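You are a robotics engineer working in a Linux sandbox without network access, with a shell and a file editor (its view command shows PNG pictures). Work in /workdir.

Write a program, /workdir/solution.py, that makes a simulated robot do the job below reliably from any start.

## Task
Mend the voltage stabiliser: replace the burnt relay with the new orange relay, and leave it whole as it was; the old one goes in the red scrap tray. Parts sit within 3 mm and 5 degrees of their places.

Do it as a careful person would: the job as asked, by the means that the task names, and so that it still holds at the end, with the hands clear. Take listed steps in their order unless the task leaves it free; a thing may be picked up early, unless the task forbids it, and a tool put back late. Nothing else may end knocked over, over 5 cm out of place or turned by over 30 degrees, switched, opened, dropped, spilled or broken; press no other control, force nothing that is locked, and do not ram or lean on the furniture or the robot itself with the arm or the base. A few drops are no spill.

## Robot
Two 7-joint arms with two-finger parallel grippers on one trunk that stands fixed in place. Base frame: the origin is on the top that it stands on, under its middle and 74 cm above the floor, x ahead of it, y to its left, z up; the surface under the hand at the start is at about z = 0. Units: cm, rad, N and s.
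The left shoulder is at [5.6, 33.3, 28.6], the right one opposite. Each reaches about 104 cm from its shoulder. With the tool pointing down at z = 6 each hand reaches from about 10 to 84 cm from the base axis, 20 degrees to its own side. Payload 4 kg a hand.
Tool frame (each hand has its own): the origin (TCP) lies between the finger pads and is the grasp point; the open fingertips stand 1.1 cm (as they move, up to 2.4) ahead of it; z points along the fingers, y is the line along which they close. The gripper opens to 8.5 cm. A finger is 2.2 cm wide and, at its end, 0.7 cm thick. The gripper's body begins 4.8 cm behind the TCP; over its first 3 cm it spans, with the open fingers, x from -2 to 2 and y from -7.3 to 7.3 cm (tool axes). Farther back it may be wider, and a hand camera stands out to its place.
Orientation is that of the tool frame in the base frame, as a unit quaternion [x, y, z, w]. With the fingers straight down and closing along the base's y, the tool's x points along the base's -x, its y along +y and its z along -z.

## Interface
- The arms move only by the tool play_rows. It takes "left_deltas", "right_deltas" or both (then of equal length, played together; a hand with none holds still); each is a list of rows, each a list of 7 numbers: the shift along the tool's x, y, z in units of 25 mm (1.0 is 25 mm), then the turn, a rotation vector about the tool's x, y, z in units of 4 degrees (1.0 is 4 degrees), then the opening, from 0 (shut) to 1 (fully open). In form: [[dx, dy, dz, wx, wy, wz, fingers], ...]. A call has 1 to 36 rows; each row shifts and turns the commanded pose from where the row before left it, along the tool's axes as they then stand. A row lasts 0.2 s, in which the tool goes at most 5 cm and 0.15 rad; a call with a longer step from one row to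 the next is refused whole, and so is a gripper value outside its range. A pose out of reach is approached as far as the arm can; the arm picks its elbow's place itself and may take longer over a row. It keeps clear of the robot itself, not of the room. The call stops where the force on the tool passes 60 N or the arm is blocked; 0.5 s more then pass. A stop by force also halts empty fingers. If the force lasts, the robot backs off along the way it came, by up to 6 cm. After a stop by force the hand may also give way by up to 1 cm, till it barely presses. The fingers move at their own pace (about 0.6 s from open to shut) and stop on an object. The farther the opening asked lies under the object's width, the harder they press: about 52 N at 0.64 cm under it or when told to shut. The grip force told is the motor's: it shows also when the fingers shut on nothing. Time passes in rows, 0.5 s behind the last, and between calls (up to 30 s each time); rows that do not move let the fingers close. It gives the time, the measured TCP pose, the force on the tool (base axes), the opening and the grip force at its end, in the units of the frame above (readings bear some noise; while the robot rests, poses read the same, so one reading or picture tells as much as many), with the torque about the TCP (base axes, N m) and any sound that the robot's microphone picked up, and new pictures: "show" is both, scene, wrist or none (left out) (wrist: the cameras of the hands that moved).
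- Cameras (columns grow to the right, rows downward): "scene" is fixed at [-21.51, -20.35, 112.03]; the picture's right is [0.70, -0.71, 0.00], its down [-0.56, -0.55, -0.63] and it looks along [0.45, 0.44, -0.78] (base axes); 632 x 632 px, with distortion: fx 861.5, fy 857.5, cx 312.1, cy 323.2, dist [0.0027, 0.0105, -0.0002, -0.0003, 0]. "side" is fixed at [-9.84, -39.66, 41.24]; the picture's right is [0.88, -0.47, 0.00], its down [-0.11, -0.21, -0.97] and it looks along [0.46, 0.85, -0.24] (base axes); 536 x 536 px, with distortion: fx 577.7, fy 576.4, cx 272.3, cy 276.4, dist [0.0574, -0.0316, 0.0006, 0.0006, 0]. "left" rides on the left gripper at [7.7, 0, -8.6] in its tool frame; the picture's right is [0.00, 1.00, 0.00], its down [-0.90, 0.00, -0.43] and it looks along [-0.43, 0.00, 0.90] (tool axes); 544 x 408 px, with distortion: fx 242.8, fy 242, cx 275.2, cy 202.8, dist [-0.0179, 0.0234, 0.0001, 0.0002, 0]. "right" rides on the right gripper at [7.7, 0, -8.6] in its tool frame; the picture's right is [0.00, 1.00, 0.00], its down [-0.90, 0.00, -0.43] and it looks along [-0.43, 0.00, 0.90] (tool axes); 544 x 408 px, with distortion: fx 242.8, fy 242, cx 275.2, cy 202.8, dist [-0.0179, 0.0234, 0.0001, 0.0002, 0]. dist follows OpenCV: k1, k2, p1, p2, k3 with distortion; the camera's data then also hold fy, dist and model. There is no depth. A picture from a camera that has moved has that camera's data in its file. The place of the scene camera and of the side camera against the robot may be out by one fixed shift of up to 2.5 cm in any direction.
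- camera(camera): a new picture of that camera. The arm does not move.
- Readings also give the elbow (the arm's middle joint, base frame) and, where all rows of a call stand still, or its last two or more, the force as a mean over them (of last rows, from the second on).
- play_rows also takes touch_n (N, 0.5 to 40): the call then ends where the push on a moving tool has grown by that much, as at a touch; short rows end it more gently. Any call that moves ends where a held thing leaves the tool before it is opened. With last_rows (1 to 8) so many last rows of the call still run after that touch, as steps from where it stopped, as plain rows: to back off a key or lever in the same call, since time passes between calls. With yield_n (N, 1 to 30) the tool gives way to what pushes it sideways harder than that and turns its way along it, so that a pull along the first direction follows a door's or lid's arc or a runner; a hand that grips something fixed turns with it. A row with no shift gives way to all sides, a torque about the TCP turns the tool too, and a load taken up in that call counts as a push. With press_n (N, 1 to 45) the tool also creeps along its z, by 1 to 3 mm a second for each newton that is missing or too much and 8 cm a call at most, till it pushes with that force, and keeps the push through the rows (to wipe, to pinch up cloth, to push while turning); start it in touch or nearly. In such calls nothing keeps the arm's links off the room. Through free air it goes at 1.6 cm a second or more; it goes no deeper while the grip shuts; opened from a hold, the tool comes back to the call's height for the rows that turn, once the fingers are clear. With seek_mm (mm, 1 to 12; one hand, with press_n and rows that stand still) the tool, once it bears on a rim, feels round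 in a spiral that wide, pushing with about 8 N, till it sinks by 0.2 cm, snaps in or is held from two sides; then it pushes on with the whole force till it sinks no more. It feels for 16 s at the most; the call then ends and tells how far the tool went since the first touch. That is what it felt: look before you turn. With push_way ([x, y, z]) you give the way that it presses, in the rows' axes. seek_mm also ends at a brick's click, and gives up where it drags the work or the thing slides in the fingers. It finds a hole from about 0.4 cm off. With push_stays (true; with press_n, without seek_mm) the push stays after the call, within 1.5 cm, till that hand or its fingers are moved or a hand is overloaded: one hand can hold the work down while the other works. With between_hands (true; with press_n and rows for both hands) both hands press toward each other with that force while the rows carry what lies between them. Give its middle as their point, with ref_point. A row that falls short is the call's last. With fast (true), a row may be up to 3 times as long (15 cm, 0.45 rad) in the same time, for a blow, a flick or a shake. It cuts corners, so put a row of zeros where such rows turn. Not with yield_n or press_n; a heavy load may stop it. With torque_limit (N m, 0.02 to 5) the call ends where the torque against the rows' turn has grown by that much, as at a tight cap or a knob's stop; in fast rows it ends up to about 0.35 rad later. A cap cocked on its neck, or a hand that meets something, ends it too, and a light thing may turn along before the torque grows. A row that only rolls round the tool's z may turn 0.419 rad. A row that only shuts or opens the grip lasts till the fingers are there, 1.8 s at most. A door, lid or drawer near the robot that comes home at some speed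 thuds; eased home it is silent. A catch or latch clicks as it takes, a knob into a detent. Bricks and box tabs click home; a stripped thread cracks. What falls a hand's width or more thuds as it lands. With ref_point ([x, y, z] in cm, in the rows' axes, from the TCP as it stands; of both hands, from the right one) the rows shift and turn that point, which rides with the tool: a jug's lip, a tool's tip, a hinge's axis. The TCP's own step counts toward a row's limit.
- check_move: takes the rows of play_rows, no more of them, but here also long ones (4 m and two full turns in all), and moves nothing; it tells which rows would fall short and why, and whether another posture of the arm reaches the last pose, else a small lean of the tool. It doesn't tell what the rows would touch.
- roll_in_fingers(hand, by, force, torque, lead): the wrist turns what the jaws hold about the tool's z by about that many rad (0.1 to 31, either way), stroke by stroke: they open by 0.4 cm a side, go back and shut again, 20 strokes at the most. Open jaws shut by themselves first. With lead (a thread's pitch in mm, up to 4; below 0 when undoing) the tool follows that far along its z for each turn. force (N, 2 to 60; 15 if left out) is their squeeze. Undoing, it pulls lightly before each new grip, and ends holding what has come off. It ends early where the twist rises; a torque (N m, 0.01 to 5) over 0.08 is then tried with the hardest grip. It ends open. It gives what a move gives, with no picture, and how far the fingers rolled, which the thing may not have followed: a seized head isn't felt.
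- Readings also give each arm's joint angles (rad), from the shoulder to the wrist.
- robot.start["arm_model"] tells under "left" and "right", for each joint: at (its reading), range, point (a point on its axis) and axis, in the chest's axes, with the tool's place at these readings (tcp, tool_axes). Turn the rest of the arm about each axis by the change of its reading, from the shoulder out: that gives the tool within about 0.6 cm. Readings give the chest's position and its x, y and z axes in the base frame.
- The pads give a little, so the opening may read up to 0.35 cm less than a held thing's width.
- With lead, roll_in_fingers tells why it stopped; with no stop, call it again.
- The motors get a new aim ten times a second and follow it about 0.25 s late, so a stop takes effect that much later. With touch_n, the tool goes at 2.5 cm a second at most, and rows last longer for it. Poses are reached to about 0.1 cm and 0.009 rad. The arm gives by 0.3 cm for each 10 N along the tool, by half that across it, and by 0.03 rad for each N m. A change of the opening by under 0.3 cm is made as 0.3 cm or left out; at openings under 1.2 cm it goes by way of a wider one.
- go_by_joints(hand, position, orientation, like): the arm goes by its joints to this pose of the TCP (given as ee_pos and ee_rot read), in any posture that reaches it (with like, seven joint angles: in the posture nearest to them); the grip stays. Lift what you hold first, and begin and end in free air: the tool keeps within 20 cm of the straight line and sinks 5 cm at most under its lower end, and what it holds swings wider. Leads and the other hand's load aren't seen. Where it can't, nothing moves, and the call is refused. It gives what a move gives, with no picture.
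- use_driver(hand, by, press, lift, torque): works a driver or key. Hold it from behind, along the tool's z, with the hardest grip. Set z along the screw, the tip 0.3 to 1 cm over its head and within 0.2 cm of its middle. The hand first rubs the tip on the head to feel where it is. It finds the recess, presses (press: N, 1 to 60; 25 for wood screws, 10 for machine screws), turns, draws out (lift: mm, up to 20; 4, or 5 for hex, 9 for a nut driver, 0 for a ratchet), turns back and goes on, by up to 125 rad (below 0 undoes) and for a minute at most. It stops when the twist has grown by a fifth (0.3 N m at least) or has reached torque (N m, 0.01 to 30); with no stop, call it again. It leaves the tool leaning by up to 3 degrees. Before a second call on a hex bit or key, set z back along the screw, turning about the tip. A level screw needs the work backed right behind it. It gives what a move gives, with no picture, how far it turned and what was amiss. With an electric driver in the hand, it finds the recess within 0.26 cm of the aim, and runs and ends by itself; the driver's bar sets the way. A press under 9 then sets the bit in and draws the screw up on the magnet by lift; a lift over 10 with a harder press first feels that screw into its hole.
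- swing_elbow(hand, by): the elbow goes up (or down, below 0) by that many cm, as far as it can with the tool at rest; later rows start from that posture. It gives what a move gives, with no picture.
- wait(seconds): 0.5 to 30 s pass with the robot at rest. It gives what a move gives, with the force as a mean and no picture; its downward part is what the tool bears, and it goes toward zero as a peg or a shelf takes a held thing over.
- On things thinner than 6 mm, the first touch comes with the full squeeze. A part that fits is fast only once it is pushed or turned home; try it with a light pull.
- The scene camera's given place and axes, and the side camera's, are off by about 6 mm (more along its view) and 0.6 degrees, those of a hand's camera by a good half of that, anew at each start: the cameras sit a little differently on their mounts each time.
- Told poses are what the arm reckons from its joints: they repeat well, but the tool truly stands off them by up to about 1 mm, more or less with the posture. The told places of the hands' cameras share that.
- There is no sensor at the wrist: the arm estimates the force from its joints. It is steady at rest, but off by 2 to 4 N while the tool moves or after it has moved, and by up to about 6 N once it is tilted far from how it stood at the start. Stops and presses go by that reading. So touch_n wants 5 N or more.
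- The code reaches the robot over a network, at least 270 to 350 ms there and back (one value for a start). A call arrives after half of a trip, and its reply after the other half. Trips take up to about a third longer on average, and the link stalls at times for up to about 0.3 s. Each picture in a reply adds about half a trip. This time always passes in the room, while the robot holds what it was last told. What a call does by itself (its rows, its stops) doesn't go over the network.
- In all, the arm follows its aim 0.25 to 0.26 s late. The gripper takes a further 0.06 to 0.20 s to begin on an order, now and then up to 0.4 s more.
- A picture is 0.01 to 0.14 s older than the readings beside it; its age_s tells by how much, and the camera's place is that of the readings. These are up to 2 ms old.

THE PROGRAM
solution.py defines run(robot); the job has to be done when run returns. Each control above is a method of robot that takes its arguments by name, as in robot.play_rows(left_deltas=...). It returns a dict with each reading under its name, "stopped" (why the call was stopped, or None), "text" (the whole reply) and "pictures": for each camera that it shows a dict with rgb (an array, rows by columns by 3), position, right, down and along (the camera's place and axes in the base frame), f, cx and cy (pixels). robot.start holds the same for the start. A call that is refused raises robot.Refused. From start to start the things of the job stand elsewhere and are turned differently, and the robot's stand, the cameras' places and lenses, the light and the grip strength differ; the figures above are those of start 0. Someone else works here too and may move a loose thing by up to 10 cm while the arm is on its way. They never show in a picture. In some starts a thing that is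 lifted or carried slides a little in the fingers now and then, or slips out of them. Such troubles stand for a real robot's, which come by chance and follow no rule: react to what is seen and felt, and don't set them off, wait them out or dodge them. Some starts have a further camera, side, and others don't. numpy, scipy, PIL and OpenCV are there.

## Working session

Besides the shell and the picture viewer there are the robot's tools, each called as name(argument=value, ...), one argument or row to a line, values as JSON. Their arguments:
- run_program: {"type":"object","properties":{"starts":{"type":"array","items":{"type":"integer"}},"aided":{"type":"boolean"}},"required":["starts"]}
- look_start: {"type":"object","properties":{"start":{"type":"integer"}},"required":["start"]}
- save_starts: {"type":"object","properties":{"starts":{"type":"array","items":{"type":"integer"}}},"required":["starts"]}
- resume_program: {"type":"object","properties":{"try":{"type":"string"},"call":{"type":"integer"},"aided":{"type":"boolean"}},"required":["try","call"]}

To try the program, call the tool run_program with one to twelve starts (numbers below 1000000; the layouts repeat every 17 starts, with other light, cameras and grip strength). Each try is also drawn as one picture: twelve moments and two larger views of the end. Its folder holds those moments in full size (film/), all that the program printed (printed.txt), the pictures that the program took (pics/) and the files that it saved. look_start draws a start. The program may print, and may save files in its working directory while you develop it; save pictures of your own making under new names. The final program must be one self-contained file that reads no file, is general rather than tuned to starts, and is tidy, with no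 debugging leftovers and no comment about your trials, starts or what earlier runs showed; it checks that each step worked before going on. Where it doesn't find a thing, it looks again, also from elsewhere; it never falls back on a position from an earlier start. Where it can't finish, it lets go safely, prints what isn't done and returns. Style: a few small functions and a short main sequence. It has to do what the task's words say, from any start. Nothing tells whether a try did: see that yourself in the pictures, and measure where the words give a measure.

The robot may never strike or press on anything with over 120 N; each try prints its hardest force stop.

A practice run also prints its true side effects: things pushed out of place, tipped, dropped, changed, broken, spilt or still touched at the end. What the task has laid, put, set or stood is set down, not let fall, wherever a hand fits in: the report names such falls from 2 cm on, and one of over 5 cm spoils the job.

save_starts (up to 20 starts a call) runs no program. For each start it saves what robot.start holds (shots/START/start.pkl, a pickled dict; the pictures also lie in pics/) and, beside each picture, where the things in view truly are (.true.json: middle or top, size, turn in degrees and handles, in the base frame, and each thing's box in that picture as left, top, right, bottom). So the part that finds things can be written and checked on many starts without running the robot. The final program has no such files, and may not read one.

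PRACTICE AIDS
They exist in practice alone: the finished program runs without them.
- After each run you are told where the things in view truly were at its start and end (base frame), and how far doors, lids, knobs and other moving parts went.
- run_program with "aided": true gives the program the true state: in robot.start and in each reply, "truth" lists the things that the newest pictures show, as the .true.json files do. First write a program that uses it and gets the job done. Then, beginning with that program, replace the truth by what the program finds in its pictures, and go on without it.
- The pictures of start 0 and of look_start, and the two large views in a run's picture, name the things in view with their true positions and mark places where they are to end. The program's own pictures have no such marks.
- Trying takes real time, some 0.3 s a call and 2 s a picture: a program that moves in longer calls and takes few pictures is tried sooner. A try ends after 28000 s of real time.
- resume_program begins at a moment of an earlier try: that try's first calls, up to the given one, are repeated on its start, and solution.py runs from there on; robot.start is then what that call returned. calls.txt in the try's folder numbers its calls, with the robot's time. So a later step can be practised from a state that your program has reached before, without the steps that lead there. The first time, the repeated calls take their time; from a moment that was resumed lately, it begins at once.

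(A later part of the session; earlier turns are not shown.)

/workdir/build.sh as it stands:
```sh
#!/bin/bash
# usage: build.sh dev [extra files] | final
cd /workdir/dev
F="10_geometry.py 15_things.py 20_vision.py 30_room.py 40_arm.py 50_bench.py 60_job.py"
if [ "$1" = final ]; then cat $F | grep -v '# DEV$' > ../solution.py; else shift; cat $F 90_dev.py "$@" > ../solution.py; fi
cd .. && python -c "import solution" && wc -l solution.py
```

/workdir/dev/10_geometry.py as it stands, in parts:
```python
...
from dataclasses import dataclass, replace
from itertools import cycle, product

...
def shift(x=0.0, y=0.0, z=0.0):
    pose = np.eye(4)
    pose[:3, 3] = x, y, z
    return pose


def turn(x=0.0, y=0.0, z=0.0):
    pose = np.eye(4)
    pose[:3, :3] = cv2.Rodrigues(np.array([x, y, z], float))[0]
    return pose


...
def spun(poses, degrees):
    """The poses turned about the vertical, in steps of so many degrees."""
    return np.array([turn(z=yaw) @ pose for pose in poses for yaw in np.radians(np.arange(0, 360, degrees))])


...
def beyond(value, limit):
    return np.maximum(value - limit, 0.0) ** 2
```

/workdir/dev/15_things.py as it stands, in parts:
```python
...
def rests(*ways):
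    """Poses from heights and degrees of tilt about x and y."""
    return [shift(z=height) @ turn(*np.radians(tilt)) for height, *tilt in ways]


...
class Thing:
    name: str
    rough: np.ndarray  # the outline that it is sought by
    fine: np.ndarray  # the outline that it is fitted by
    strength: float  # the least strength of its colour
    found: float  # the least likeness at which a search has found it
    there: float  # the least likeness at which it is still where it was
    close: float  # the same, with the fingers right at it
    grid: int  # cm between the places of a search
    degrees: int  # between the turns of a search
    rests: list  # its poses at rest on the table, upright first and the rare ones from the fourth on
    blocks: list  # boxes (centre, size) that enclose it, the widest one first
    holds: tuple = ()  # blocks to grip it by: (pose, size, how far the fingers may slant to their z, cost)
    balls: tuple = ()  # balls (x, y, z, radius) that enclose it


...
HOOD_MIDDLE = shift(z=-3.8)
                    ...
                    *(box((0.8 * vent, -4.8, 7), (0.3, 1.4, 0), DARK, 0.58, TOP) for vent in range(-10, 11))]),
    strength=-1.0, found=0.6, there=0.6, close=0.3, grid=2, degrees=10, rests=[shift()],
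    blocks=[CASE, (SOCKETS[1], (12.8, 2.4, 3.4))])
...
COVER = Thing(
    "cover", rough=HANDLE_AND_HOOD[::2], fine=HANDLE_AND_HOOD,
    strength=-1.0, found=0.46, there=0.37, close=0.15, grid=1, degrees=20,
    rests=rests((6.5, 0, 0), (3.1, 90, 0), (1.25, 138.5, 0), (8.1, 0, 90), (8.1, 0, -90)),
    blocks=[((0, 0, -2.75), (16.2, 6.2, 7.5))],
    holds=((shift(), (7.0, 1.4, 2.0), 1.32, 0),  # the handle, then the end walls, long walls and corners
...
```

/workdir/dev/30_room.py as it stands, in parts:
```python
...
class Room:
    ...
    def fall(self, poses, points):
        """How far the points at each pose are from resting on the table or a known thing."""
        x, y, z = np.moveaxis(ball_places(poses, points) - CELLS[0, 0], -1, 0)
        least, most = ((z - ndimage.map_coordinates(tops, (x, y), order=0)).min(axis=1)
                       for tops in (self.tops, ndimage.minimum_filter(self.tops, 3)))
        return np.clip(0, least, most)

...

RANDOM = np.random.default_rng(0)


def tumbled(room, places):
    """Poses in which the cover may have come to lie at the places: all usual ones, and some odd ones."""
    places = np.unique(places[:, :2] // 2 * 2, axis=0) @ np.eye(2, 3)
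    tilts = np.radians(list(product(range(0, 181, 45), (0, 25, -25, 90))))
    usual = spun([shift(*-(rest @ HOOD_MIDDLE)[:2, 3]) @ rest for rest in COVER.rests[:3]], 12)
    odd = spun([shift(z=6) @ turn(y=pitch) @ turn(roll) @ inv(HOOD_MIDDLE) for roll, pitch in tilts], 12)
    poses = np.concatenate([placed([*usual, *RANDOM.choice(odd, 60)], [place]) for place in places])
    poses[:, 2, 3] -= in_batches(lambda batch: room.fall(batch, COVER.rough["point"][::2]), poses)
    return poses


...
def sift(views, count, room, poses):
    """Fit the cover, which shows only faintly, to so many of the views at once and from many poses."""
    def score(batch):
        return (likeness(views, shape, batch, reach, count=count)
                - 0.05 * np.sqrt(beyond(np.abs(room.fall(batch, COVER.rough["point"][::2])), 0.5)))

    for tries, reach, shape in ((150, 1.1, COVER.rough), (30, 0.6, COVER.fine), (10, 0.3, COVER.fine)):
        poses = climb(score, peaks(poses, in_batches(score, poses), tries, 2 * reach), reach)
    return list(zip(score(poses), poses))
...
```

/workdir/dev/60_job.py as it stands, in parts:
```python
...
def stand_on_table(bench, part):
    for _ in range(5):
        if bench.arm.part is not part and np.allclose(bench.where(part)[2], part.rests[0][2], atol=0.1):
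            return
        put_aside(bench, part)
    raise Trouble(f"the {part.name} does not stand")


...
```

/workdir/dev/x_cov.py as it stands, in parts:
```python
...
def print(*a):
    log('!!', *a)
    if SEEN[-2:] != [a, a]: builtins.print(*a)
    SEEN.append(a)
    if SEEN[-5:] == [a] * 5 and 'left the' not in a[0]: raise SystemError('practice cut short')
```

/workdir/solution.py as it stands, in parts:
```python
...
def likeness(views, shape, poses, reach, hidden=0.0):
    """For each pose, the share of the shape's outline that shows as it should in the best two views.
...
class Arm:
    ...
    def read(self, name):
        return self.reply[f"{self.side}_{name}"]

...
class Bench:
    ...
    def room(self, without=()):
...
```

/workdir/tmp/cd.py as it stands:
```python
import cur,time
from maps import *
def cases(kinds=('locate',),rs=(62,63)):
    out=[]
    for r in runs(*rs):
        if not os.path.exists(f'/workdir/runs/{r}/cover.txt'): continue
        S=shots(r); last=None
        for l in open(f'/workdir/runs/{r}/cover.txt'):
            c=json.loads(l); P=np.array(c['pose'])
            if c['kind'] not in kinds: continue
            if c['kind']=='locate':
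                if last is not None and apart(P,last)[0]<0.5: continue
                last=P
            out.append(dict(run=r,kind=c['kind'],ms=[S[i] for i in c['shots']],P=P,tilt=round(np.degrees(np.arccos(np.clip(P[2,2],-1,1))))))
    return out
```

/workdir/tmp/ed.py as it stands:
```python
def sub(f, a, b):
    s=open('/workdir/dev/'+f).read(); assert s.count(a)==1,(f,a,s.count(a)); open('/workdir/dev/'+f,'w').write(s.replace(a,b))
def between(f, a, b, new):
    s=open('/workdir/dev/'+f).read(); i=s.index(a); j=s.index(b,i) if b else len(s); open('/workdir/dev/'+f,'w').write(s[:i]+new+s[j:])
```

View /workdir/runs/065_start16/film.png

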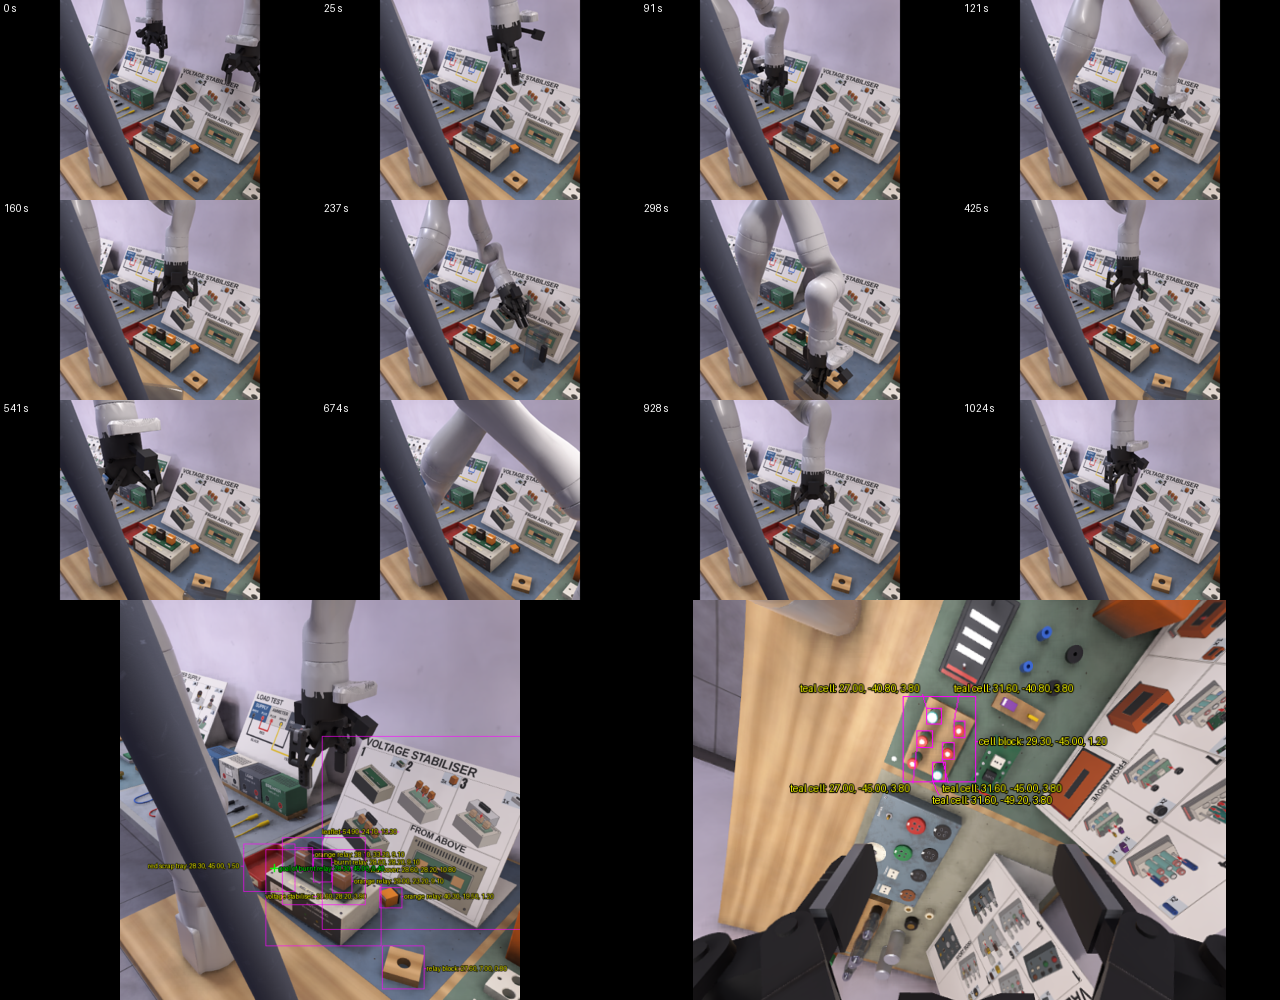

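```bash
cd /workdir/tmp; python - <<'E'
from ed import *
sub('15_things.py','''    strength: float  # the least strength of its colour
''','')
sub('15_things.py','''    holds: tuple = ()''','''    strength: float = -1.0  # the least strength of its colour
    holds: tuple = ()''')
sub('15_things.py','strength=-1.0, found=0.6,','found=0.6,')
sub('15_things.py','strength=-1.0, found=0.46, there=0.37, close=0.15, grid=1, degrees=20','found=0.46, there=0.37, close=0.15, grid=1, degrees=12')
sub('30_room.py','COVER.rests[:3]], 12)','COVER.rests[:3]], COVER.degrees)')
sub('30_room.py','''    tilts = np.radians(list(product(range(0, 181, 45), (0, 25, -25, 90))))
''','''    tilts = [turn(y=pitch) @ turn(roll) for roll, pitch in np.radians([*product(range(0, 181, 45), (0, 25, -25, 90))])]
''')
sub('30_room.py','''spun([shift(z=6) @ turn(y=pitch) @ turn(roll) @ inv(HOOD_MIDDLE) for roll, pitch in tilts], 12)''','''spun(shift(z=6) @ tilts @ inv(HOOD_MIDDLE), COVER.degrees)''')
sub('30_room.py','''    def score(batch):
        return (likeness(views, shape, batch, reach, count=count)
                - 0.05 * np.sqrt(beyond(np.abs(room.fall(batch, COVER.rough["point"][::2])), 0.5)))

    for tries, reach, shape in ((150, 1.1, COVER.rough), (30, 0.6, COVER.fine), (10, 0.3, COVER.fine)):
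''','''    def merit(shape, reach, batch):
        afloat = np.maximum(np.abs(room.fall(batch, HULL)) - 0.5, 0)
        return likeness(views, shape, batch, reach, count=count) - 0.05 * afloat

    for tries, reach, shape in ((150, 1.1, COVER.rough), (30, 0.6, COVER.fine), (10, 0.3, COVER.fine)):
        score = partial(merit, shape, reach)
''')
sub('30_room.py','room.fall(batch, COVER.rough["point"][::2])','room.fall(batch, HULL)')
sub('30_room.py','''RANDOM = np.random.default_rng(0)
''','''RANDOM = np.random.default_rng(0)
HULL = COVER.rough["point"][::2]  # the points that it can rest on
''')
sub('10_geometry.py','from itertools','from functools import partial\nfrom itertools')
sub('60_job.py','atol=0.1)','atol=0.01)')
E
cd ..; printf '\n\n' >> dev/30_room.py; ./build.sh final; awk 'length>118{print FILENAME": "FNR": "length}' solution.py; grep -n "DEV\|log(\|report(\|open(" solution.py; python -m pyflakes solution.py 2>&1 | head; python -m pycodestyle --max-line-length=120 solution.py 2>&1 | head; grep -n -B3 "^# -----" solution.py | head -60
```

```text
1198 solution.py
solution.py: 464: 119
266:        tone = np.log(rgb / white)
python3.13: No module named pyflakes
python3.13: No module named pycodestyle
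27-        self.thing, self.near = thing, near
28-
29-
30:# ---------------------------------------------------------------- geometry
--
107-    return np.maximum(value - limit, 0.0) ** 2
108-
109-
110:# ---------------------------------------------------------------- the things
--
213-    return (points[..., 2] < height - 0.5) & (crossing < (length / 2 + 0.4, width / 2 + 0.4)).all(axis=-1)
214-
215-
216:# ---------------------------------------------------------------- seeing
--
387-                          for view in views], axis=0)]
388-
389-
390:# ---------------------------------------------------------------- free space
--
452-    return heights, table & (votes[..., 0].sum(axis=0) > 0.5).reshape(table.shape)
453-
454-
455:# ---------------------------------------------------------------- seeking the clear cover
--
501-    return best([(score - DOUBT, pose), *zip(likeness(views, COVER.fine, level, 0.3, count=5), level)])
502-
503-
504:# ---------------------------------------------------------------- the arms
--
780-    raise Lost(part, at, "cannot be moved from where it seems to be")
781-
782-
783:# ---------------------------------------------------------------- knowing where things are
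--
979-            raise Lost(thing, self.loose[thing], "has moved")
980-
981-
982:# ---------------------------------------------------------------- handling the parts
--
1083-    return arm.last_heard("snap", "pop")
1084-
1085-
1086:# ---------------------------------------------------------------- the job
```

```bash
cd /workdir/tmp; python - <<'E'
from ed import *
sub('30_room.py','''    tilts = [turn(y=pitch) @ turn(roll) for roll, pitch in np.radians([*product(range(0, 181, 45), (0, 25, -25, 90))])]
''','''    rolls, pitches = np.radians(range(0, 181, 45)), np.radians([0, 25, -25, 90])
    tilts = [turn(y=pitch) @ turn(roll) for roll, pitch in product(rolls, pitches)]
''')
E
cd ..; ./build.sh final; python - <<'E'
import ast,re
src=open('/workdir/solution.py').read(); t=ast.parse(src)
names=[n.name for n in ast.walk(t) if isinstance(n,(ast.FunctionDef,ast.ClassDef))]
for n in t.body:
    if isinstance(n,ast.Assign):
        names+= [x.id for tg in n.targets for x in ast.walk(tg) if isinstance(x,ast.Name)]
    if isinstance(n,(ast.Import,ast.ImportFrom)): names+=[a.asname or a.name for a in n.names]
print('unused',[n for n in names if len(re.findall(r'\b'+n+r'\b',src))<2])
import builtins
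defined=set(dir(builtins))|set(names)
for f in ast.walk(t):
    if isinstance(f,ast.FunctionDef):
        if f.end_lineno-f.lineno>22: print('long',f.name,f.end_lineno-f.lineno)
        st={x.id for x in ast.walk(f) if isinstance(x,ast.Name) and isinstance(x.ctx,ast.Store)}|{a.arg for x in ast.walk(f) if isinstance(x,ast.arguments) for a in x.args+([x.kwarg] if x.kwarg else [])+([x.vararg] if x.vararg else [])}
        ld={x.id for x in ast.walk(f) if isinstance(x,ast.Name) and isinstance(x.ctx,ast.Load)}
        if st-ld-{'_'}: print('unused local',f.name,st-ld-{'_'})
        if ld-st-defined: print('free',f.name,ld-st-defined)
E
cat tmp/lc.py | head -30
```

```text
1199 solution.py
unused ['run']
free attempt {'error'}
free unpack {'play', 'mount_error'}
free misfit {'found', 'views'}
free merit {'views', 'count'}
from sw import *
C=cases(rs=tuple(map(int,sys.argv[1:])))
def one(i):
    c=C[i]; t=time.time(); b=bench_for(c); V=[sview(m) for m in c['ms']]; near=shift(*aim(c['ms'][:3]))
    out=f"{i:2d} t{c['tilt']:3d} z{c['P'][2,3]:4.1f} d{norm((near-c['P'])[:2,3]):3.0f}:"
    for g in b.guesses(COVER,V[:3],b.places(COVER,near)):
        sc,P=fit_cover(V,b.room(),g); out+=f" | {perr(g,c['P'])[0]:4.1f} -> {sc:.2f} {perr(P,c["P"])[0]:4.1f}{" L"[int(any(np.allclose(P[2],r[2]) for r in COVER.rests))]}"
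    return out+f" {time.time()-t:.0f}s"
with Pool(2) as p:
    for o in p.imap(one,range(len(C))): print(o,flush=True)
```

```bash
cd /workdir/tmp; head -12 sw.py; head -12 data.py; timeout 550 python lc.py 63; cd ..; ./build.sh final; cp solution.py old/final_066.py
```

```text
from cd import *
from multiprocessing import Pool
MID=shift(z=-2.75); HANDLE, HOOD = ((0, 0, 0.25), (6.75, 1.3, 1.4)), ((0, 0, -3.75), (16.2, 6.2, 5.5))
CORN=np.array([np.add(c,np.multiply(k,sz)/2) for c,sz in (HANDLE,HOOD) for k in product((-1,1),repeat=3)])
def perr(P,T):
    P=np.reshape(P,(-1,4,4)); a=ball_places(P,CORN)
    return np.minimum(*[norm(a-apply(T@turn(z=y),CORN),axis=2).max(axis=1) for y in (0,np.pi)])
def bench_for(c):
    S=shots(c['run']); b=Bench(R()); b.arm,b.idle_arm=b.idle_arm,b.arm
    h,b.bare=map_table([sview(m) for m in S[:5] if m['tag'].startswith('survey')]); b.heights=np.minimum(b.heights,h)
    for n,p in c['ms'][0]['loose'].items():
        if n!='cover': b.note(TH[n],np.array(p))
import sys,glob,json,os; sys.path.insert(0,'/workdir')
import numpy as np, cv2
from mont import mont
def shots(r):
    fs=sorted(f for f in glob.glob(f'/workdir/data/{r}/*.png') if not os.path.basename(f).startswith('000') and ('left' in f or 'right' in f))
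    out=[]
    if not glob.glob(f'/workdir/data/{r}/000*'): fs=fs[-len(open(f'/workdir/runs/{r}/meta.txt').readlines()):]
    for f,l in zip(fs,open(f'/workdir/runs/{r}/meta.txt')):
        m=json.loads(l); m['file']=f; m['run']=r; m['tool']=np.array(m['tool']); m['i']=len(out); out.append(m)
    return out
def picture(m):
    p=json.load(open(m['file'][:-3]+'json')); p['rgb']=cv2.imread(m['file'])[...,::-1].copy(); return p
 0 t 90 z 3.1 d 10: |  1.0 -> 0.55  0.3L |  4.3 -> 0.55  0.3L | 20.0 -> 0.21 19.3  19s
 1 t138 z 1.2 d 19: |  0.6 -> 0.58  0.7L | 27.6 -> 0.16 26.8  | 26.3 -> 0.15 26.2  21s
 2 t150 z 1.2 d 13: |  1.0 -> 0.63  0.6  |  6.6 -> 0.64  0.5  | 29.3 -> 0.21 28.8  23s
 3 t 90 z 3.1 d 15: |  0.2 -> 0.74  0.1L | 33.7 -> 0.16 25.4  | 21.0 -> 0.21 22.7  24s
 4 t  0 z 6.5 d 23: | 28.3 -> 0.16 27.8L | 30.8 -> 0.17 29.0L | 39.1 -> 0.11 39.6  23s
 5 t  0 z 6.5 d  1: |  0.4 -> 0.76  0.2L |  7.0 -> 0.77  0.2L |  6.9 -> 0.75  0.2L 20s
 6 t 90 z 3.1 d  9: |  2.4 -> 0.56  0.8L | 16.9 -> 0.22 18.9  | 17.9 -> 0.20 18.6  25s
 7 t 90 z 3.1 d 17: |  1.6 -> 0.67  0.1L | 23.5 -> 0.15 22.2L | 28.4 -> 0.32 28.4L 21s
 8 t 90 z 3.1 d  9: |  1.7 -> 0.62  0.2L |  4.9 -> 0.60  0.0L | 12.6 -> 0.30 13.9  21s
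 9 t 90 z 3.1 d 17: |  0.7 -> 0.76  0.2L | 16.0 -> 0.35 16.4L |  5.4 -> 0.76  0.1L 22s
10 t148 z 1.3 d 14: |  0.7 -> 0.64  0.3  |  6.1 -> 0.62  1.1L |  7.2 -> 0.63  1.2L 22s
11 t145 z 1.3 d 10: |  0.5 -> 0.73  0.8L |  5.5 -> 0.73  0.8L |  9.5 -> 0.73  0.9L 25s
12 t  0 z 6.5 d 18: |  0.3 -> 0.75  0.2L |  6.9 -> 0.75  0.2L |  6.7 -> 0.74  0.1L 22s
13 t150 z 1.2 d 15: |  1.0 -> 0.58  0.5  |  6.8 -> 0.57  0.7  | 26.2 -> 0.16 24.7  23s
14 t150 z 1.2 d  8: |  1.1 -> 0.64  1.0  |  4.6 -> 0.63  0.5  | 33.1 -> 0.18 30.5L 22s
15 t  0 z 6.5 d  3: |  0.5 -> 0.69  0.1L | 14.8 -> 0.37 14.7L | 19.3 -> 0.37 14.8L 22s
16 t138 z 1.2 d 21: | 24.6 -> 0.20 23.5L | 22.3 -> 0.28 20.5L |  0.7 -> 0.57  0.2L 21s
17 t138 z 1.2 d 13: |  0.7 -> 0.54  0.3L |  7.3 -> 0.55  0.2L |  6.0 -> 0.54  0.2L 25s
18 t180 z 1.1 d 12: |  0.4 -> 0.52  0.7  | 10.0 -> 0.53  0.5  | 31.2 -> 0.18 29.2L 19s
1199 solution.py
```

run_program(
  starts=[312,401,402,403,404,405,406,407,408,409,410,411],
)

```text
start 312: the program ran to its end; ended at 385 s after 165 calls; force stops 0; side effects: none; picture: runs/066_start312/film.png
truly, at the start (base frame, cm): voltage stabiliser middle [20.0, 14.4, 3.9], turned -92.0 degrees; orange relay middle [20.1, 19.4, 9.1], turned 88.0 degrees; orange relay middle [19.8, 9.4, 9.1], turned 88.0 degrees; orange relay middle [33.2, 1.0, 1.2], turned -55.0 degrees; clear cover middle [20.0, 14.4, 10.8], turned -92.0 degrees; burnt relay middle [20.0, 14.4, 9.1], turned 88.0 degrees; red scrap tray top [23.3, 35.0, 0.4], turned 90.0 degrees; leaflet middle [49.4, 11.2, 13.3], turned -96.0 degrees; yellow banana plug middle [35.7, 53.2, 0.6], turned 90.0 degrees; yellow banana plug middle [35.7, 58.4, 0.6], turned 90.0 degrees; relay block middle [21.8, -1.0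, 0.8], turned -90.0 degrees; black banana plug middle [35.7, 65.2, 0.6], turned 90.0 degrees; yellow banana lead middle [23.4, 55.8, 0.3]; orange pack cover middle [41.3, -20.5, 6.6], turned -90.0 degrees; red scrap tray middle [23.3, 35.0, 1.5], turned -90.0 degrees; black banana plug middle [35.7, 70.4, 0.6], turned 90.0 degrees
truly, at the end (base frame, cm): voltage stabiliser middle [19.9, 14.4, 3.9], turned -92.0 degrees; orange relay middle [20.0, 19.4, 9.1], turned 88.0 degrees; orange relay middle [19.7, 9.4, 9.1], turned 88.0 degrees; orange relay middle [19.9, 14.4, 9.1], turned 88.0 degrees; clear cover middle [19.9, 14.4, 10.8], turned -92.0 degrees; burnt relay middle [23.1, 35.0, 2.6], turned -150.0 degrees; red scrap tray top [23.3, 35.0, 0.4], turned 90.0 degrees; relay block middle [21.8, -1.0, 0.8], turned -90.0 degrees; red scrap tray middle [23.3, 35.0, 1.5], turned -90.0 degrees; teal cell middle [26.6, -50.8, 3.8], turned -60.0 degrees; leaflet middle [49.4, 11.2, 13.3], turned -96.0 degrees; blue spacer middle [32.3, -37.5, 1.5], turned 90.0 degrees; teal cell middle [22.0, -50.8, 3.8], turned 160.0 degrees; teal cell middle [26.6, -55.0, 3.8], turned 80.0 degrees; fuse block middle [34.8, -43.7, 0.7], turned -90.0 degrees; black thumb nut middle [38.3, -38.0, 0.8], turned 90.0 degrees
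Trouble: the new relay has left the fingers.
The stabiliser is mended.

start 401: the program ran to its end; ended at 558 s after 234 calls; force stops 0; side effects: none; picture: runs/066_start401/film.png
truly, at the start (base frame, cm): voltage stabiliser middle [34.9, 22.6, 3.9], turned -94.0 degrees; orange relay middle [35.3, 27.6, 9.1], turned 86.0 degrees; orange relay middle [34.6, 17.7, 9.1], turned 86.0 degrees; orange relay middle [34.2, -0.4, 1.2], turned -86.0 degrees; clear cover middle [34.9, 22.6, 10.8], turned -94.0 degrees; burnt relay middle [34.9, 22.6, 9.1], turned 86.0 degrees; red scrap tray top [28.3, 40.0, 0.4], turned 90.0 degrees; relay block middle [26.8, 4.0, 0.8], turned -90.0 degrees; orange pack cover middle [46.3, -15.5, 6.6], turned -90.0 degrees; leaflet middle [57.7, 24.4, 13.3], turned -86.0 degrees; cell holder middle [36.3, -15.5, 0.9], turned -90.0 degrees; cell holder middle [26.8, -15.5, 0.9], turned -90.0 degrees; red scrap tray middle [28.3, 40.0, 1.5], turned -90.0 degrees; yellow banana plug middle [40.7, 58.2, 0.6], turned 90.0 degrees; yellow banana lead middle [28.5, 60.8, 0.3]; yellow banana plug middle [40.7, 63.4, 0.6], turned 90.0 degrees
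truly, at the end (base frame, cm): voltage stabiliser middle [34.9, 22.6, 3.9], turned -94.0 degrees; orange relay middle [35.3, 27.6, 9.1], turned 86.0 degrees; orange relay middle [34.6, 17.7, 9.1], turned 86.0 degrees; orange relay middle [34.9, 22.6, 9.1], turned 86.0 degrees; clear cover middle [34.9, 22.6, 10.8], turned -94.0 degrees; burnt relay middle [28.2, 40.0, 2.6], turned 60.0 degrees; red scrap tray top [28.3, 40.0, 0.4], turned 90.0 degrees; leaflet middle [57.7, 24.4, 13.3], turned -86.0 degrees; teal cell middle [31.6, -45.8, 3.8], turned -60.0 degrees; red scrap tray middle [28.3, 40.0, 1.5], turned -90.0 degrees; teal cell middle [27.0, -45.8, 3.8], turned 160.0 degrees; teal cell middle [31.6, -50.0, 3.8], turned 80.0 degrees; relay block middle [26.7, 4.0, 0.8], turned -89.0 degrees; teal cell middle [27.0, -50.0, 3.8], turned 90.0 degrees; teal cell middle [31.6, -54.2, 3.8], turned 10.0 degrees; blue spacer middle [37.3, -32.5, 1.5], turned 90.0 degrees
Trouble: the cover has left the fingers.
Trouble: the cover has left the fingers.
The stabiliser is mended.

start 402: the program ran to its end; ended at 344 s after 139 calls; force stops 0; side effects: none; picture: runs/066_start402/film.png
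truly, at the start (base frame, cm): voltage stabiliser middle [20.0, 27.8, 3.9], turned -98.0 degrees; orange relay middle [20.7, 32.7, 9.1], turned 82.0 degrees; orange relay middle [19.3, 22.8, 9.1], turned 82.0 degrees; orange relay middle [32.5, 17.5, 1.2], turned -2.0 degrees; clear cover middle [20.0, 27.8, 10.8], turned -98.0 degrees; burnt relay middle [20.0, 27.8, 9.1], turned 82.0 degrees; red scrap tray top [23.3, 45.0, 0.4], turned 90.0 degrees; orange pack cover middle [41.3, -10.5, 6.6], turned -90.0 degrees; leaflet middle [49.3, 26.4, 13.3], turned -97.0 degrees; cell holder middle [31.3, -10.5, 0.9], turned -90.0 degrees; leaflet middle [58.2, -27.5, 13.3], turned -90.0 degrees; red scrap tray middle [23.3, 45.0, 1.5], turned -90.0 degrees; black thumb nut middle [38.3, -22.5, 0.8], turned 90.0 degrees
truly, at the end (base frame, cm): voltage stabiliser middle [20.0, 27.8, 3.9], turned -98.0 degrees; orange relay middle [20.7, 32.7, 9.1], turned 82.0 degrees; orange relay middle [19.3, 22.8, 9.1], turned 82.0 degrees; orange relay middle [20.0, 27.8, 9.1], turned 82.0 degrees; clear cover middle [20.0, 27.8, 10.8], turned -98.0 degrees; burnt relay middle [23.7, 45.0, 2.6], turned -180.0 degrees; red scrap tray top [23.3, 45.0, 0.4], turned 90.0 degrees; relay block middle [21.8, 9.0, 0.8], turned -90.0 degrees; teal cell middle [26.6, -40.8, 3.8], turned -60.0 degrees; teal cell middle [26.6, -45.0, 3.8], turned 80.0 degrees; red scrap tray middle [23.3, 45.0, 1.5], turned -90.0 degrees; teal cell middle [26.6, -49.2, 3.8], turned 10.0 degrees; teal cell middle [22.0, -40.8, 3.8], turned 160.0 degrees; teal cell middle [22.0, -45.0, 3.8], turned 90.0 degrees; leaflet middle [49.3, 26.4, 13.3], turned -97.0 degrees; green contact board middle [36.0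, -45.0, 2.1], turned -90.0 degrees
The stabiliser is mended.

start 403: the program ran to its end; ended at 544 s after 216 calls; force stops 0; side effects: none; picture: runs/066_start403/film.png
truly, at the start (base frame, cm): voltage stabiliser middle [32.6, 36.1, 3.9], turned -65.0 degrees; orange relay middle [30.4, 40.6, 9.1], turned 115.0 degrees; orange relay middle [34.7, 31.5, 9.1], turned 115.0 degrees; orange relay middle [18.7, 26.1, 1.2], turned 119.0 degrees; clear cover middle [32.6, 36.1, 10.8], turned -65.0 degrees; burnt relay middle [32.6, 36.1, 9.1], turned 115.0 degrees; red scrap tray top [28.3, 55.0, 0.4], turned 90.0 degrees; orange pack cover middle [46.3, -0.5, 6.6], turned -90.0 degrees; leaflet middle [55.0, 30.2, 13.3], turned -93.0 degrees; cell holder middle [36.3, -0.5, 0.9], turned -90.0 degrees; red scrap tray middle [28.3, 55.0, 1.5], turned -90.0 degrees; cell holder middle [26.8, -0.5, 0.9], turned -90.0 degrees; blue spacer middle [37.3, -12.5, 1.5], turned 90.0 degrees; black thumb nut middle [43.3, -12.5, 0.8], turned 90.0 degrees; relay block middle [26.8, 19.0, 0.8], turned -90.0 degrees; yellow banana plug middle [40.7, 73.2, 0.6], turned 90.0 degrees
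truly, at the end (base frame, cm): voltage stabiliser middle [32.6, 36.1, 3.9], turned -65.0 degrees; orange relay middle [30.4, 40.6, 9.1], turned 115.0 degrees; orange relay middle [34.7, 31.5, 9.1], turned 115.0 degrees; orange relay middle [32.6, 36.1, 9.1], turned 115.0 degrees; clear cover middle [32.6, 36.1, 10.8], turned -64.0 degrees; burnt relay middle [28.3, 55.2, 2.6], turned 150.0 degrees; red scrap tray top [28.3, 55.0, 0.4], turned 90.0 degrees; leaflet middle [55.0, 30.2, 13.3], turned -93.0 degrees; teal cell middle [31.6, -39.2, 3.8], turned 10.0 degrees; red scrap tray middle [28.3, 55.0, 1.5], turned -90.0 degrees; relay block middle [26.8, 19.0, 0.8], turned -90.0 degrees; teal cell middle [31.6, -35.0, 3.8], turned 80.0 degrees; teal cell middle [27.0, -35.0, 3.8], turned 90.0 degrees; teal cell middle [31.6, -30.8, 3.8], turned -60.0 degrees; teal cell middle [27.0, -30.8, 3.8], turned 160.0 degrees; cell block middle [29.3, -35.0, 1.2], turned -90.0 degrees
Trouble: the cover has left the fingers.
Trouble: the cover has left the fingers.
The stabiliser is mended.

start 404: the program ran to its end; ended at 412 s after 158 calls; force stops 0; side effects: none; picture: runs/066_start404/film.png
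truly, at the start (base frame, cm): voltage stabiliser middle [28.6, 27.0, 3.9], turned -72.0 degrees; orange relay middle [27.1, 31.8, 9.1], turned 108.0 degrees; orange relay middle [30.1, 22.3, 9.1], turned 108.0 degrees; orange relay middle [0.9, 21.4, 1.2], turned 159.0 degrees; clear cover middle [28.6, 27.0, 10.8], turned -72.0 degrees; burnt relay middle [28.6, 27.0, 9.1], turned 108.0 degrees; red scrap tray top [23.3, 45.0, 0.4], turned 90.0 degrees; yellow banana plug middle [35.7, 63.2, 0.6], turned 90.0 degrees; leaflet middle [53.2, 25.0, 13.3], turned -93.0 degrees; red scrap tray middle [23.3, 45.0, 1.5], turned -90.0 degrees; yellow banana plug middle [35.7, 68.4, 0.6], turned 90.0 degrees; orange pack cover middle [41.3, -10.5, 6.6], turned -90.0 degrees; yellow banana lead middle [23.5, 65.8, 0.3]; black banana plug middle [35.7, 75.2, 0.6], turned 90.0 degrees; relay block middle [21.8, 9.0, 0.8], turned -90.0 degrees
truly, at the end (base frame, cm): voltage stabiliser middle [28.6, 27.0, 3.9], turned -72.0 degrees; orange relay middle [27.1, 31.8, 9.1], turned 108.0 degrees; orange relay middle [30.1, 22.3, 9.1], turned 108.0 degrees; orange relay middle [28.6, 27.0, 9.1], turned 108.0 degrees; clear cover middle [28.6, 27.0, 10.8], turned -73.0 degrees; burnt relay middle [23.3, 45.0, 2.6], turned 150.0 degrees; red scrap tray top [23.3, 45.0, 0.4], turned 90.0 degrees; leaflet middle [53.2, 25.0, 13.3], turned -93.0 degrees; teal cell middle [26.6, -40.8, 3.8], turned -60.0 degrees; red scrap tray middle [23.3, 45.0, 1.5], turned -90.0 degrees; teal cell middle [26.6, -45.0, 3.8], turned 80.0 degrees; relay block middle [21.8, 9.0, 0.8], turned -90.0 degrees; teal cell middle [26.6, -49.2, 3.8], turned 10.0 degrees; teal cell middle [22.0, -40.8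, 3.8], turned 160.0 degrees; teal cell middle [22.0, -45.0, 3.8], turned 90.0 degrees; green contact board middle [36.0, -45.0, 2.1], turned -90.0 degrees
The stabiliser is mended.

start 405: the program ran to its end; ended at 579 s after 230 calls; force stops 0; side effects: none; picture: runs/066_start405/film.png
truly, at the start (base frame, cm): voltage stabiliser middle [18.6, 20.0, 3.9], turned -92.0 degrees; orange relay middle [18.8, 25.0, 9.1], turned 88.0 degrees; orange relay middle [18.5, 15.0, 9.1], turned 88.0 degrees; orange relay middle [12.5, -1.9, 1.2], turned -81.0 degrees; clear cover middle [18.6, 20.0, 10.8], turned -92.0 degrees; burnt relay middle [18.6, 20.0, 9.1], turned 88.0 degrees; red scrap tray top [37.9, 31.0, 0.4], turned 4.0 degrees; orange pack cover middle [46.3, -15.5, 6.6], turned -90.0 degrees; leaflet middle [59.3, 23.3, 13.3], turned -100.0 degrees; yellow banana plug middle [40.7, 58.2, 0.6], turned 90.0 degrees; relay block middle [26.8, 4.0, 0.8], turned -90.0 degrees; yellow banana plug middle [40.7, 63.4, 0.6], turned 90.0 degrees; yellow banana lead middle [28.5, 60.8, 0.3]; cell holder middle [36.3, -15.5, 0.9], turned -90.0 degrees; red scrap tray middle [37.9, 31.0, 1.5], turned -176.0 degrees; black banana plug middle [40.7, 70.2, 0.6], turned 90.0 degrees
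truly, at the end (base frame, cm): voltage stabiliser middle [18.6, 20.0, 3.9], turned -92.0 degrees; orange relay middle [18.8, 25.0, 9.1], turned 88.0 degrees; orange relay middle [18.5, 15.0, 9.1], turned 88.0 degrees; orange relay middle [18.6, 20.0, 9.1], turned 88.0 degrees; clear cover middle [18.6, 20.0, 10.8], turned -92.0 degrees; burnt relay middle [37.6, 30.9, 2.6], turned 154.0 degrees; red scrap tray top [37.9, 31.0, 0.4], turned 4.0 degrees; relay block middle [26.8, 4.0, 0.8], turned -90.0 degrees; teal cell middle [31.6, -45.8, 3.8], turned -60.0 degrees; teal cell middle [27.0, -45.8, 3.8], turned 160.0 degrees; teal cell middle [31.6, -50.0, 3.8], turned 80.0 degrees; teal cell middle [27.0, -50.0, 3.8], turned 90.0 degrees; teal cell middle [31.6, -54.2, 3.8], turned 10.0 degrees; red scrap tray middle [37.9, 31.0, 1.5], turned -176.0 degrees; blue spacer middle [37.3, -32.5, 1.5], turned 90.0 degrees; cell block middle [29.3, -50.0, 1.2], turned -90.0 degrees
Trouble: the new relay was not found.
Trouble: the new relay has left the fingers.
The stabiliser is mended.

start 406: the program ran to its end; ended at 361 s after 148 calls; force stops 0; side effects: none; picture: runs/066_start406/film.png
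truly, at the start (base frame, cm): voltage stabiliser middle [22.5, 19.8, 3.9], turned -83.0 degrees; orange relay middle [21.9, 24.7, 9.1], turned 97.0 degrees; orange relay middle [23.1, 14.8, 9.1], turned 97.0 degrees; orange relay middle [10.8, 12.1, 1.2], turned -31.0 degrees; clear cover middle [22.5, 19.8, 10.8], turned -83.0 degrees; burnt relay middle [22.5, 19.8, 9.1], turned 97.0 degrees; red scrap tray top [28.3, 40.0, 0.4], turned 90.0 degrees; orange pack cover middle [46.3, -15.5, 6.6], turned -90.0 degrees; leaflet middle [54.5, 14.0, 13.3], turned -93.0 degrees; relay block middle [26.8, 4.0, 0.8], turned -90.0 degrees; cell holder middle [36.3, -15.5, 0.9], turned -90.0 degrees; yellow banana plug middle [40.7, 58.2, 0.6], turned 90.0 degrees; yellow banana plug middle [40.7, 63.4, 0.6], turned 90.0 degrees; cell holder middle [26.8, -15.5, 0.9], turned -90.0 degrees; yellow banana lead middle [28.4, 60.8, 0.3]; black banana plug middle [40.7, 70.2, 0.6], turned 90.0 degrees
truly, at the end (base frame, cm): voltage stabiliser middle [22.5, 19.8, 3.9], turned -83.0 degrees; orange relay middle [21.9, 24.7, 9.1], turned 97.0 degrees; orange relay middle [23.1, 14.8, 9.1], turned 97.0 degrees; orange relay middle [22.5, 19.8, 9.1], turned 97.0 degrees; clear cover middle [22.5, 19.8, 10.8], turned -83.0 degrees; burnt relay middle [28.2, 39.9, 2.6], turned 150.0 degrees; red scrap tray top [28.3, 40.0, 0.4], turned 90.0 degrees; relay block middle [26.8, 4.0, 0.8], turned -90.0 degrees; teal cell middle [31.6, -45.8, 3.8], turned -60.0 degrees; teal cell middle [27.0, -45.8, 3.8], turned 160.0 degrees; teal cell middle [31.6, -50.0, 3.8], turned 80.0 degrees; teal cell middle [27.0, -50.0, 3.8], turned 90.0 degrees; red scrap tray middle [28.3, 40.0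, 1.5], turned -90.0 degrees; teal cell middle [31.6, -54.2, 3.8], turned 10.0 degrees; blue spacer middle [37.3, -32.5, 1.5], turned 90.0 degrees; cell block middle [29.3, -50.0, 1.2], turned -90.0 degrees
The stabiliser is mended.

start 407: the program ran to its end; ended at 424 s after 172 calls; force stops 0; side effects: none; picture: runs/066_start407/film.png
truly, at the start (base frame, cm): voltage stabiliser middle [28.6, 28.2, 3.9], turned -85.0 degrees; orange relay middle [28.1, 33.2, 9.1], turned 95.0 degrees; orange relay middle [29.0, 23.2, 9.1], turned 95.0 degrees; orange relay middle [40.3, 19.5, 1.2], turned -108.0 degrees; clear cover middle [28.6, 28.2, 10.8], turned -85.0 degrees; burnt relay middle [28.6, 28.2, 9.1], turned 95.0 degrees; red scrap tray top [28.3, 45.0, 0.4], turned 90.0 degrees; orange pack cover middle [46.3, -10.5, 6.6], turned -90.0 degrees; cell holder middle [36.3, -10.5, 0.9], turned -90.0 degrees; relay block middle [26.8, 9.0, 0.8], turned -90.0 degrees; cell holder middle [26.8, -10.5, 0.9], turned -90.0 degrees; leaflet middle [54.9, 24.1, 13.3], turned -89.0 degrees; blue spacer middle [37.3, -22.5, 1.5], turned 90.0 degrees; black thumb nut middle [43.3, -22.5, 0.8], turned 90.0 degrees; red scrap tray middle [28.3, 45.0, 1.5], turned -90.0 degrees; yellow banana plug middle [40.7, 63.2, 0.6], turned 90.0 degrees
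truly, at the end (base frame, cm): voltage stabiliser middle [28.6, 28.2, 3.9], turned -85.0 degrees; orange relay middle [28.1, 33.2, 9.1], turned 95.0 degrees; orange relay middle [29.0, 23.2, 9.1], turned 95.0 degrees; orange relay middle [28.6, 28.2, 9.1], turned 95.0 degrees; clear cover middle [28.6, 28.2, 10.8], turned -85.0 degrees; burnt relay middle [28.3, 45.1, 2.6], turned 120.0 degrees; red scrap tray top [28.3, 45.0, 0.4], turned 90.0 degrees; red scrap tray middle [28.3, 45.0, 1.5], turned -90.0 degrees; leaflet middle [54.9, 24.1, 13.3], turned -89.0 degrees; teal cell middle [31.6, -40.8, 3.8], turned -60.0 degrees; teal cell middle [31.6, -45.0, 3.8], turned 80.0 degrees; teal cell middle [27.0, -40.8, 3.8], turned 160.0 degrees; teal cell middle [27.0, -45.0, 3.8], turned 90.0 degrees; relay block middle [26.8, 9.0, 0.8], turned -90.0 degrees; teal cell middle [31.6, -49.2, 3.8], turned 10.0 degrees; cell block middle [29.3, -45.0, 1.2], turned -90.0 degrees
Trouble: the new relay is not where it was.
The stabiliser is mended.

start 408: the program ran to its end; ended at 556 s after 229 calls; force stops 0; side effects: none; picture: runs/066_start408/film.png
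truly, at the start (base frame, cm): voltage stabiliser middle [24.1, 20.8, 3.9], turned -88.0 degrees; orange relay middle [23.9, 25.8, 9.1], turned 92.0 degrees; orange relay middle [24.3, 15.8, 9.1], turned 92.0 degrees; orange relay middle [39.0, 14.0, 1.2], turned -97.0 degrees; clear cover middle [24.1, 20.8, 10.8], turned -88.0 degrees; burnt relay middle [24.1, 20.8, 9.1], turned 92.0 degrees; red scrap tray top [28.3, 40.0, 0.4], turned 90.0 degrees; orange pack cover middle [46.3, -15.5, 6.6], turned -90.0 degrees; leaflet middle [56.5, 19.2, 13.3], turned -98.0 degrees; red scrap tray middle [28.3, 40.0, 1.5], turned -90.0 degrees; yellow banana plug middle [40.7, 58.2, 0.6], turned 90.0 degrees; relay block middle [26.8, 4.0, 0.8], turned -90.0 degrees; cell holder middle [36.3, -15.5, 0.9], turned -90.0 degrees; yellow banana plug middle [40.7, 63.4, 0.6], turned 90.0 degrees; yellow banana lead middle [28.5, 60.8, 0.3]
truly, at the end (base frame, cm): voltage stabiliser middle [24.1, 20.8, 3.9], turned -88.0 degrees; orange relay middle [23.9, 25.8, 9.1], turned 92.0 degrees; orange relay middle [24.3, 15.8, 9.1], turned 92.0 degrees; orange relay middle [24.1, 20.8, 9.1], turned 93.0 degrees; clear cover middle [24.1, 20.8, 10.8], turned -87.0 degrees; burnt relay middle [28.2, 39.8, 2.6], turned 150.0 degrees; red scrap tray top [28.3, 40.0, 0.4], turned 90.0 degrees; relay block middle [26.8, 4.0, 0.8], turned -90.0 degrees; teal cell middle [31.6, -45.8, 3.8], turned -60.0 degrees; teal cell middle [27.0, -45.8, 3.8], turned 160.0 degrees; red scrap tray middle [28.3, 40.0, 1.5], turned -90.0 degrees; teal cell middle [31.6, -50.0, 3.8], turned 80.0 degrees; teal cell middle [27.0, -50.0, 3.8], turned 90.0 degrees; teal cell middle [31.6, -54.2, 3.8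], turned 10.0 degrees; blue spacer middle [37.3, -32.5, 1.5], turned 90.0 degrees; cell block middle [29.3, -50.0, 1.2], turned -90.0 degrees
Trouble: the new relay has moved.
Trouble: the cover has left the fingers.
The stabiliser is mended.

start 409: the program ran to its end; ended at 403 s after 157 calls; force stops 0; side effects: none; picture: runs/066_start409/film.png
truly, at the start (base frame, cm): voltage stabiliser middle [36.0, 22.4, 3.9], turned -84.0 degrees; orange relay middle [35.5, 27.3, 9.1], turned 96.0 degrees; orange relay middle [36.6, 17.4, 9.1], turned 96.0 degrees; orange relay middle [22.7, 26.2, 1.2], turned 53.0 degrees; clear cover middle [36.0, 22.4, 10.8], turned -84.0 degrees; burnt relay middle [36.0, 22.4, 9.1], turned 96.0 degrees; red scrap tray top [28.3, 40.0, 0.4], turned 90.0 degrees; leaflet middle [55.2, 16.5, 13.3], turned -88.0 degrees; relay block middle [26.8, 4.0, 0.8], turned -90.0 degrees; orange pack cover middle [46.3, -15.5, 6.6], turned -90.0 degrees; cell holder middle [36.3, -15.5, 0.9], turned -90.0 degrees; cell holder middle [26.8, -15.5, 0.9], turned -90.0 degrees; yellow banana plug middle [40.7, 58.2, 0.6], turned 90.0 degrees; red scrap tray middle [28.3, 40.0, 1.5], turned -90.0 degrees; yellow banana plug middle [40.7, 63.4, 0.6], turned 90.0 degrees; blue spacer middle [37.3, -27.5, 1.5], turned 90.0 degrees
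truly, at the end (base frame, cm): voltage stabiliser middle [35.7, 22.4, 3.9], turned -83.0 degrees; orange relay middle [35.1, 27.4, 9.1], turned 97.0 degrees; orange relay middle [36.3, 17.5, 9.1], turned 97.0 degrees; orange relay middle [35.7, 22.4, 9.1], turned 97.0 degrees; clear cover middle [35.7, 22.4, 10.8], turned -83.0 degrees; burnt relay middle [28.1, 40.0, 2.6], turned 60.0 degrees; red scrap tray top [28.3, 40.0, 0.4], turned 90.0 degrees; leaflet middle [55.2, 16.5, 13.3], turned -88.0 degrees; teal cell middle [31.6, -45.8, 3.8], turned -60.0 degrees; red scrap tray middle [28.3, 40.0, 1.5], turned -90.0 degrees; teal cell middle [27.0, -45.8, 3.8], turned 160.0 degrees; teal cell middle [31.6, -50.0, 3.8], turned 80.0 degrees; relay block middle [26.8, 4.0, 0.8], turned -90.0 degrees; teal cell middle [27.0, -50.0, 3.8], turned 90.0 degrees; teal cell middle [31.6, -54.2, 3.8], turned 10.0 degrees; blue spacer middle [37.3, -32.5, 1.5], turned 90.0 degrees
The stabiliser is mended.

start 410: the program ran to its end; ended at 392 s after 160 calls; force stops 0; side effects: none; picture: runs/066_start410/film.png
truly, at the start (base frame, cm): voltage stabiliser middle [21.8, 20.2, 3.9], turned -96.0 degrees; orange relay middle [22.4, 25.2, 9.1], turned 84.0 degrees; orange relay middle [21.2, 15.3, 9.1], turned 84.0 degrees; orange relay middle [39.3, 32.8, 1.2], turned -31.0 degrees; clear cover middle [21.8, 20.2, 10.8], turned -96.0 degrees; burnt relay middle [21.8, 20.2, 9.1], turned 84.0 degrees; red scrap tray top [28.3, 40.0, 0.4], turned 90.0 degrees; orange pack cover middle [46.3, -15.5, 6.6], turned -90.0 degrees; relay block middle [26.8, 4.0, 0.8], turned -90.0 degrees; leaflet middle [58.4, 20.1, 13.3], turned -98.0 degrees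; cell holder middle [36.3, -15.5, 0.9], turned -90.0 degrees; yellow banana plug middle [40.7, 58.2, 0.6], turned 90.0 degrees; cell holder middle [26.8, -15.5, 0.9], turned -90.0 degrees; red scrap tray middle [28.3, 40.0, 1.5], turned -90.0 degrees; yellow banana plug middle [40.7, 63.4, 0.6], turned 90.0 degrees; yellow banana lead middle [28.5, 60.8, 0.3]
truly, at the end (base frame, cm): voltage stabiliser middle [21.8, 20.2, 3.9], turned -96.0 degrees; orange relay middle [22.4, 25.2, 9.1], turned 84.0 degrees; orange relay middle [21.2, 15.3, 9.1], turned 84.0 degrees; orange relay middle [21.8, 20.2, 9.1], turned 84.0 degrees; clear cover middle [21.8, 20.2, 10.8], turned -96.0 degrees; burnt relay middle [28.3, 40.0, 2.6], turned 120.0 degrees; red scrap tray top [28.3, 40.0, 0.4], turned 90.0 degrees; relay block middle [26.8, 4.0, 0.8], turned -90.0 degrees; teal cell middle [31.6, -45.8, 3.8], turned -60.0 degrees; teal cell middle [27.0, -45.8, 3.8], turned 160.0 degrees; teal cell middle [31.6, -50.0, 3.8], turned 80.0 degrees; teal cell middle [27.0, -50.0, 3.8], turned 90.0 degrees; red scrap tray middle [28.3, 40.0, 1.5], turned -90.0 degrees; teal cell middle [31.6, -54.2, 3.8], turned 10.0 degrees; blue spacer middle [37.3, -32.5, 1.5], turned 90.0 degrees; cell block middle [29.3, -50.0, 1.2], turned -90.0 degrees
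Trouble: the cover has moved.
The stabiliser is mended.

start 411: the program ran to its end; ended at 444 s after 182 calls; force stops 0; side effects: none; picture: runs/066_start411/film.png
truly, at the start (base frame, cm): voltage stabiliser middle [19.4, 18.7, 3.9], turned -93.0 degrees; orange relay middle [19.7, 23.7, 9.1], turned 87.0 degrees; orange relay middle [19.2, 13.8, 9.1], turned 87.0 degrees; orange relay middle [26.3, -5.4, 1.2], turned 51.0 degrees; clear cover middle [19.4, 18.7, 10.8], turned -93.0 degrees; burnt relay middle [19.4, 18.7, 9.1], turned 87.0 degrees; red scrap tray top [23.3, 40.0, 0.4], turned 90.0 degrees; orange pack cover middle [41.3, -15.5, 6.6], turned -90.0 degrees; leaflet middle [51.3, 19.9, 13.3], turned -77.0 degrees; yellow banana plug middle [35.7, 58.2, 0.6], turned 90.0 degrees; yellow banana plug middle [35.7, 63.4, 0.6], turned 90.0 degrees; relay block middle [21.8, 4.0, 0.8], turned -90.0 degrees; yellow banana lead middle [23.5, 60.8, 0.3]; cell holder middle [31.3, -15.5, 0.9], turned -90.0 degrees; red scrap tray middle [23.3, 40.0, 1.5], turned -90.0 degrees; black banana plug middle [35.7, 70.2, 0.6], turned 90.0 degrees
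truly, at the end (base frame, cm): voltage stabiliser middle [19.4, 18.7, 3.9], turned -93.0 degrees; orange relay middle [19.7, 23.7, 9.1], turned 87.0 degrees; orange relay middle [19.2, 13.8, 9.1], turned 87.0 degrees; orange relay middle [19.4, 18.7, 9.1], turned 87.0 degrees; clear cover middle [19.4, 18.7, 10.8], turned -93.0 degrees; burnt relay middle [23.2, 40.1, 2.6], turned -180.0 degrees; red scrap tray top [23.3, 40.0, 0.4], turned 90.0 degrees; relay block middle [21.8, 4.0, 0.8], turned -90.0 degrees; teal cell middle [26.6, -45.8, 3.8], turned -60.0 degrees; teal cell middle [26.6, -50.0, 3.8], turned 80.0 degrees; teal cell middle [22.0, -45.8, 3.8], turned 160.0 degrees; red scrap tray middle [23.3, 40.0, 1.5], turned -90.0 degrees; teal cell middle [22.0, -50.0, 3.8], turned 90.0 degrees; teal cell middle [26.6, -54.2, 3.8], turned 10.0 degrees; fuse block middle [34.8, -38.7, 0.7], turned -90.0 degrees; blue spacer middle [32.3, -32.5, 1.5], turned 90.0 degrees
Trouble: the cover has moved.
The stabiliser is mended.
```

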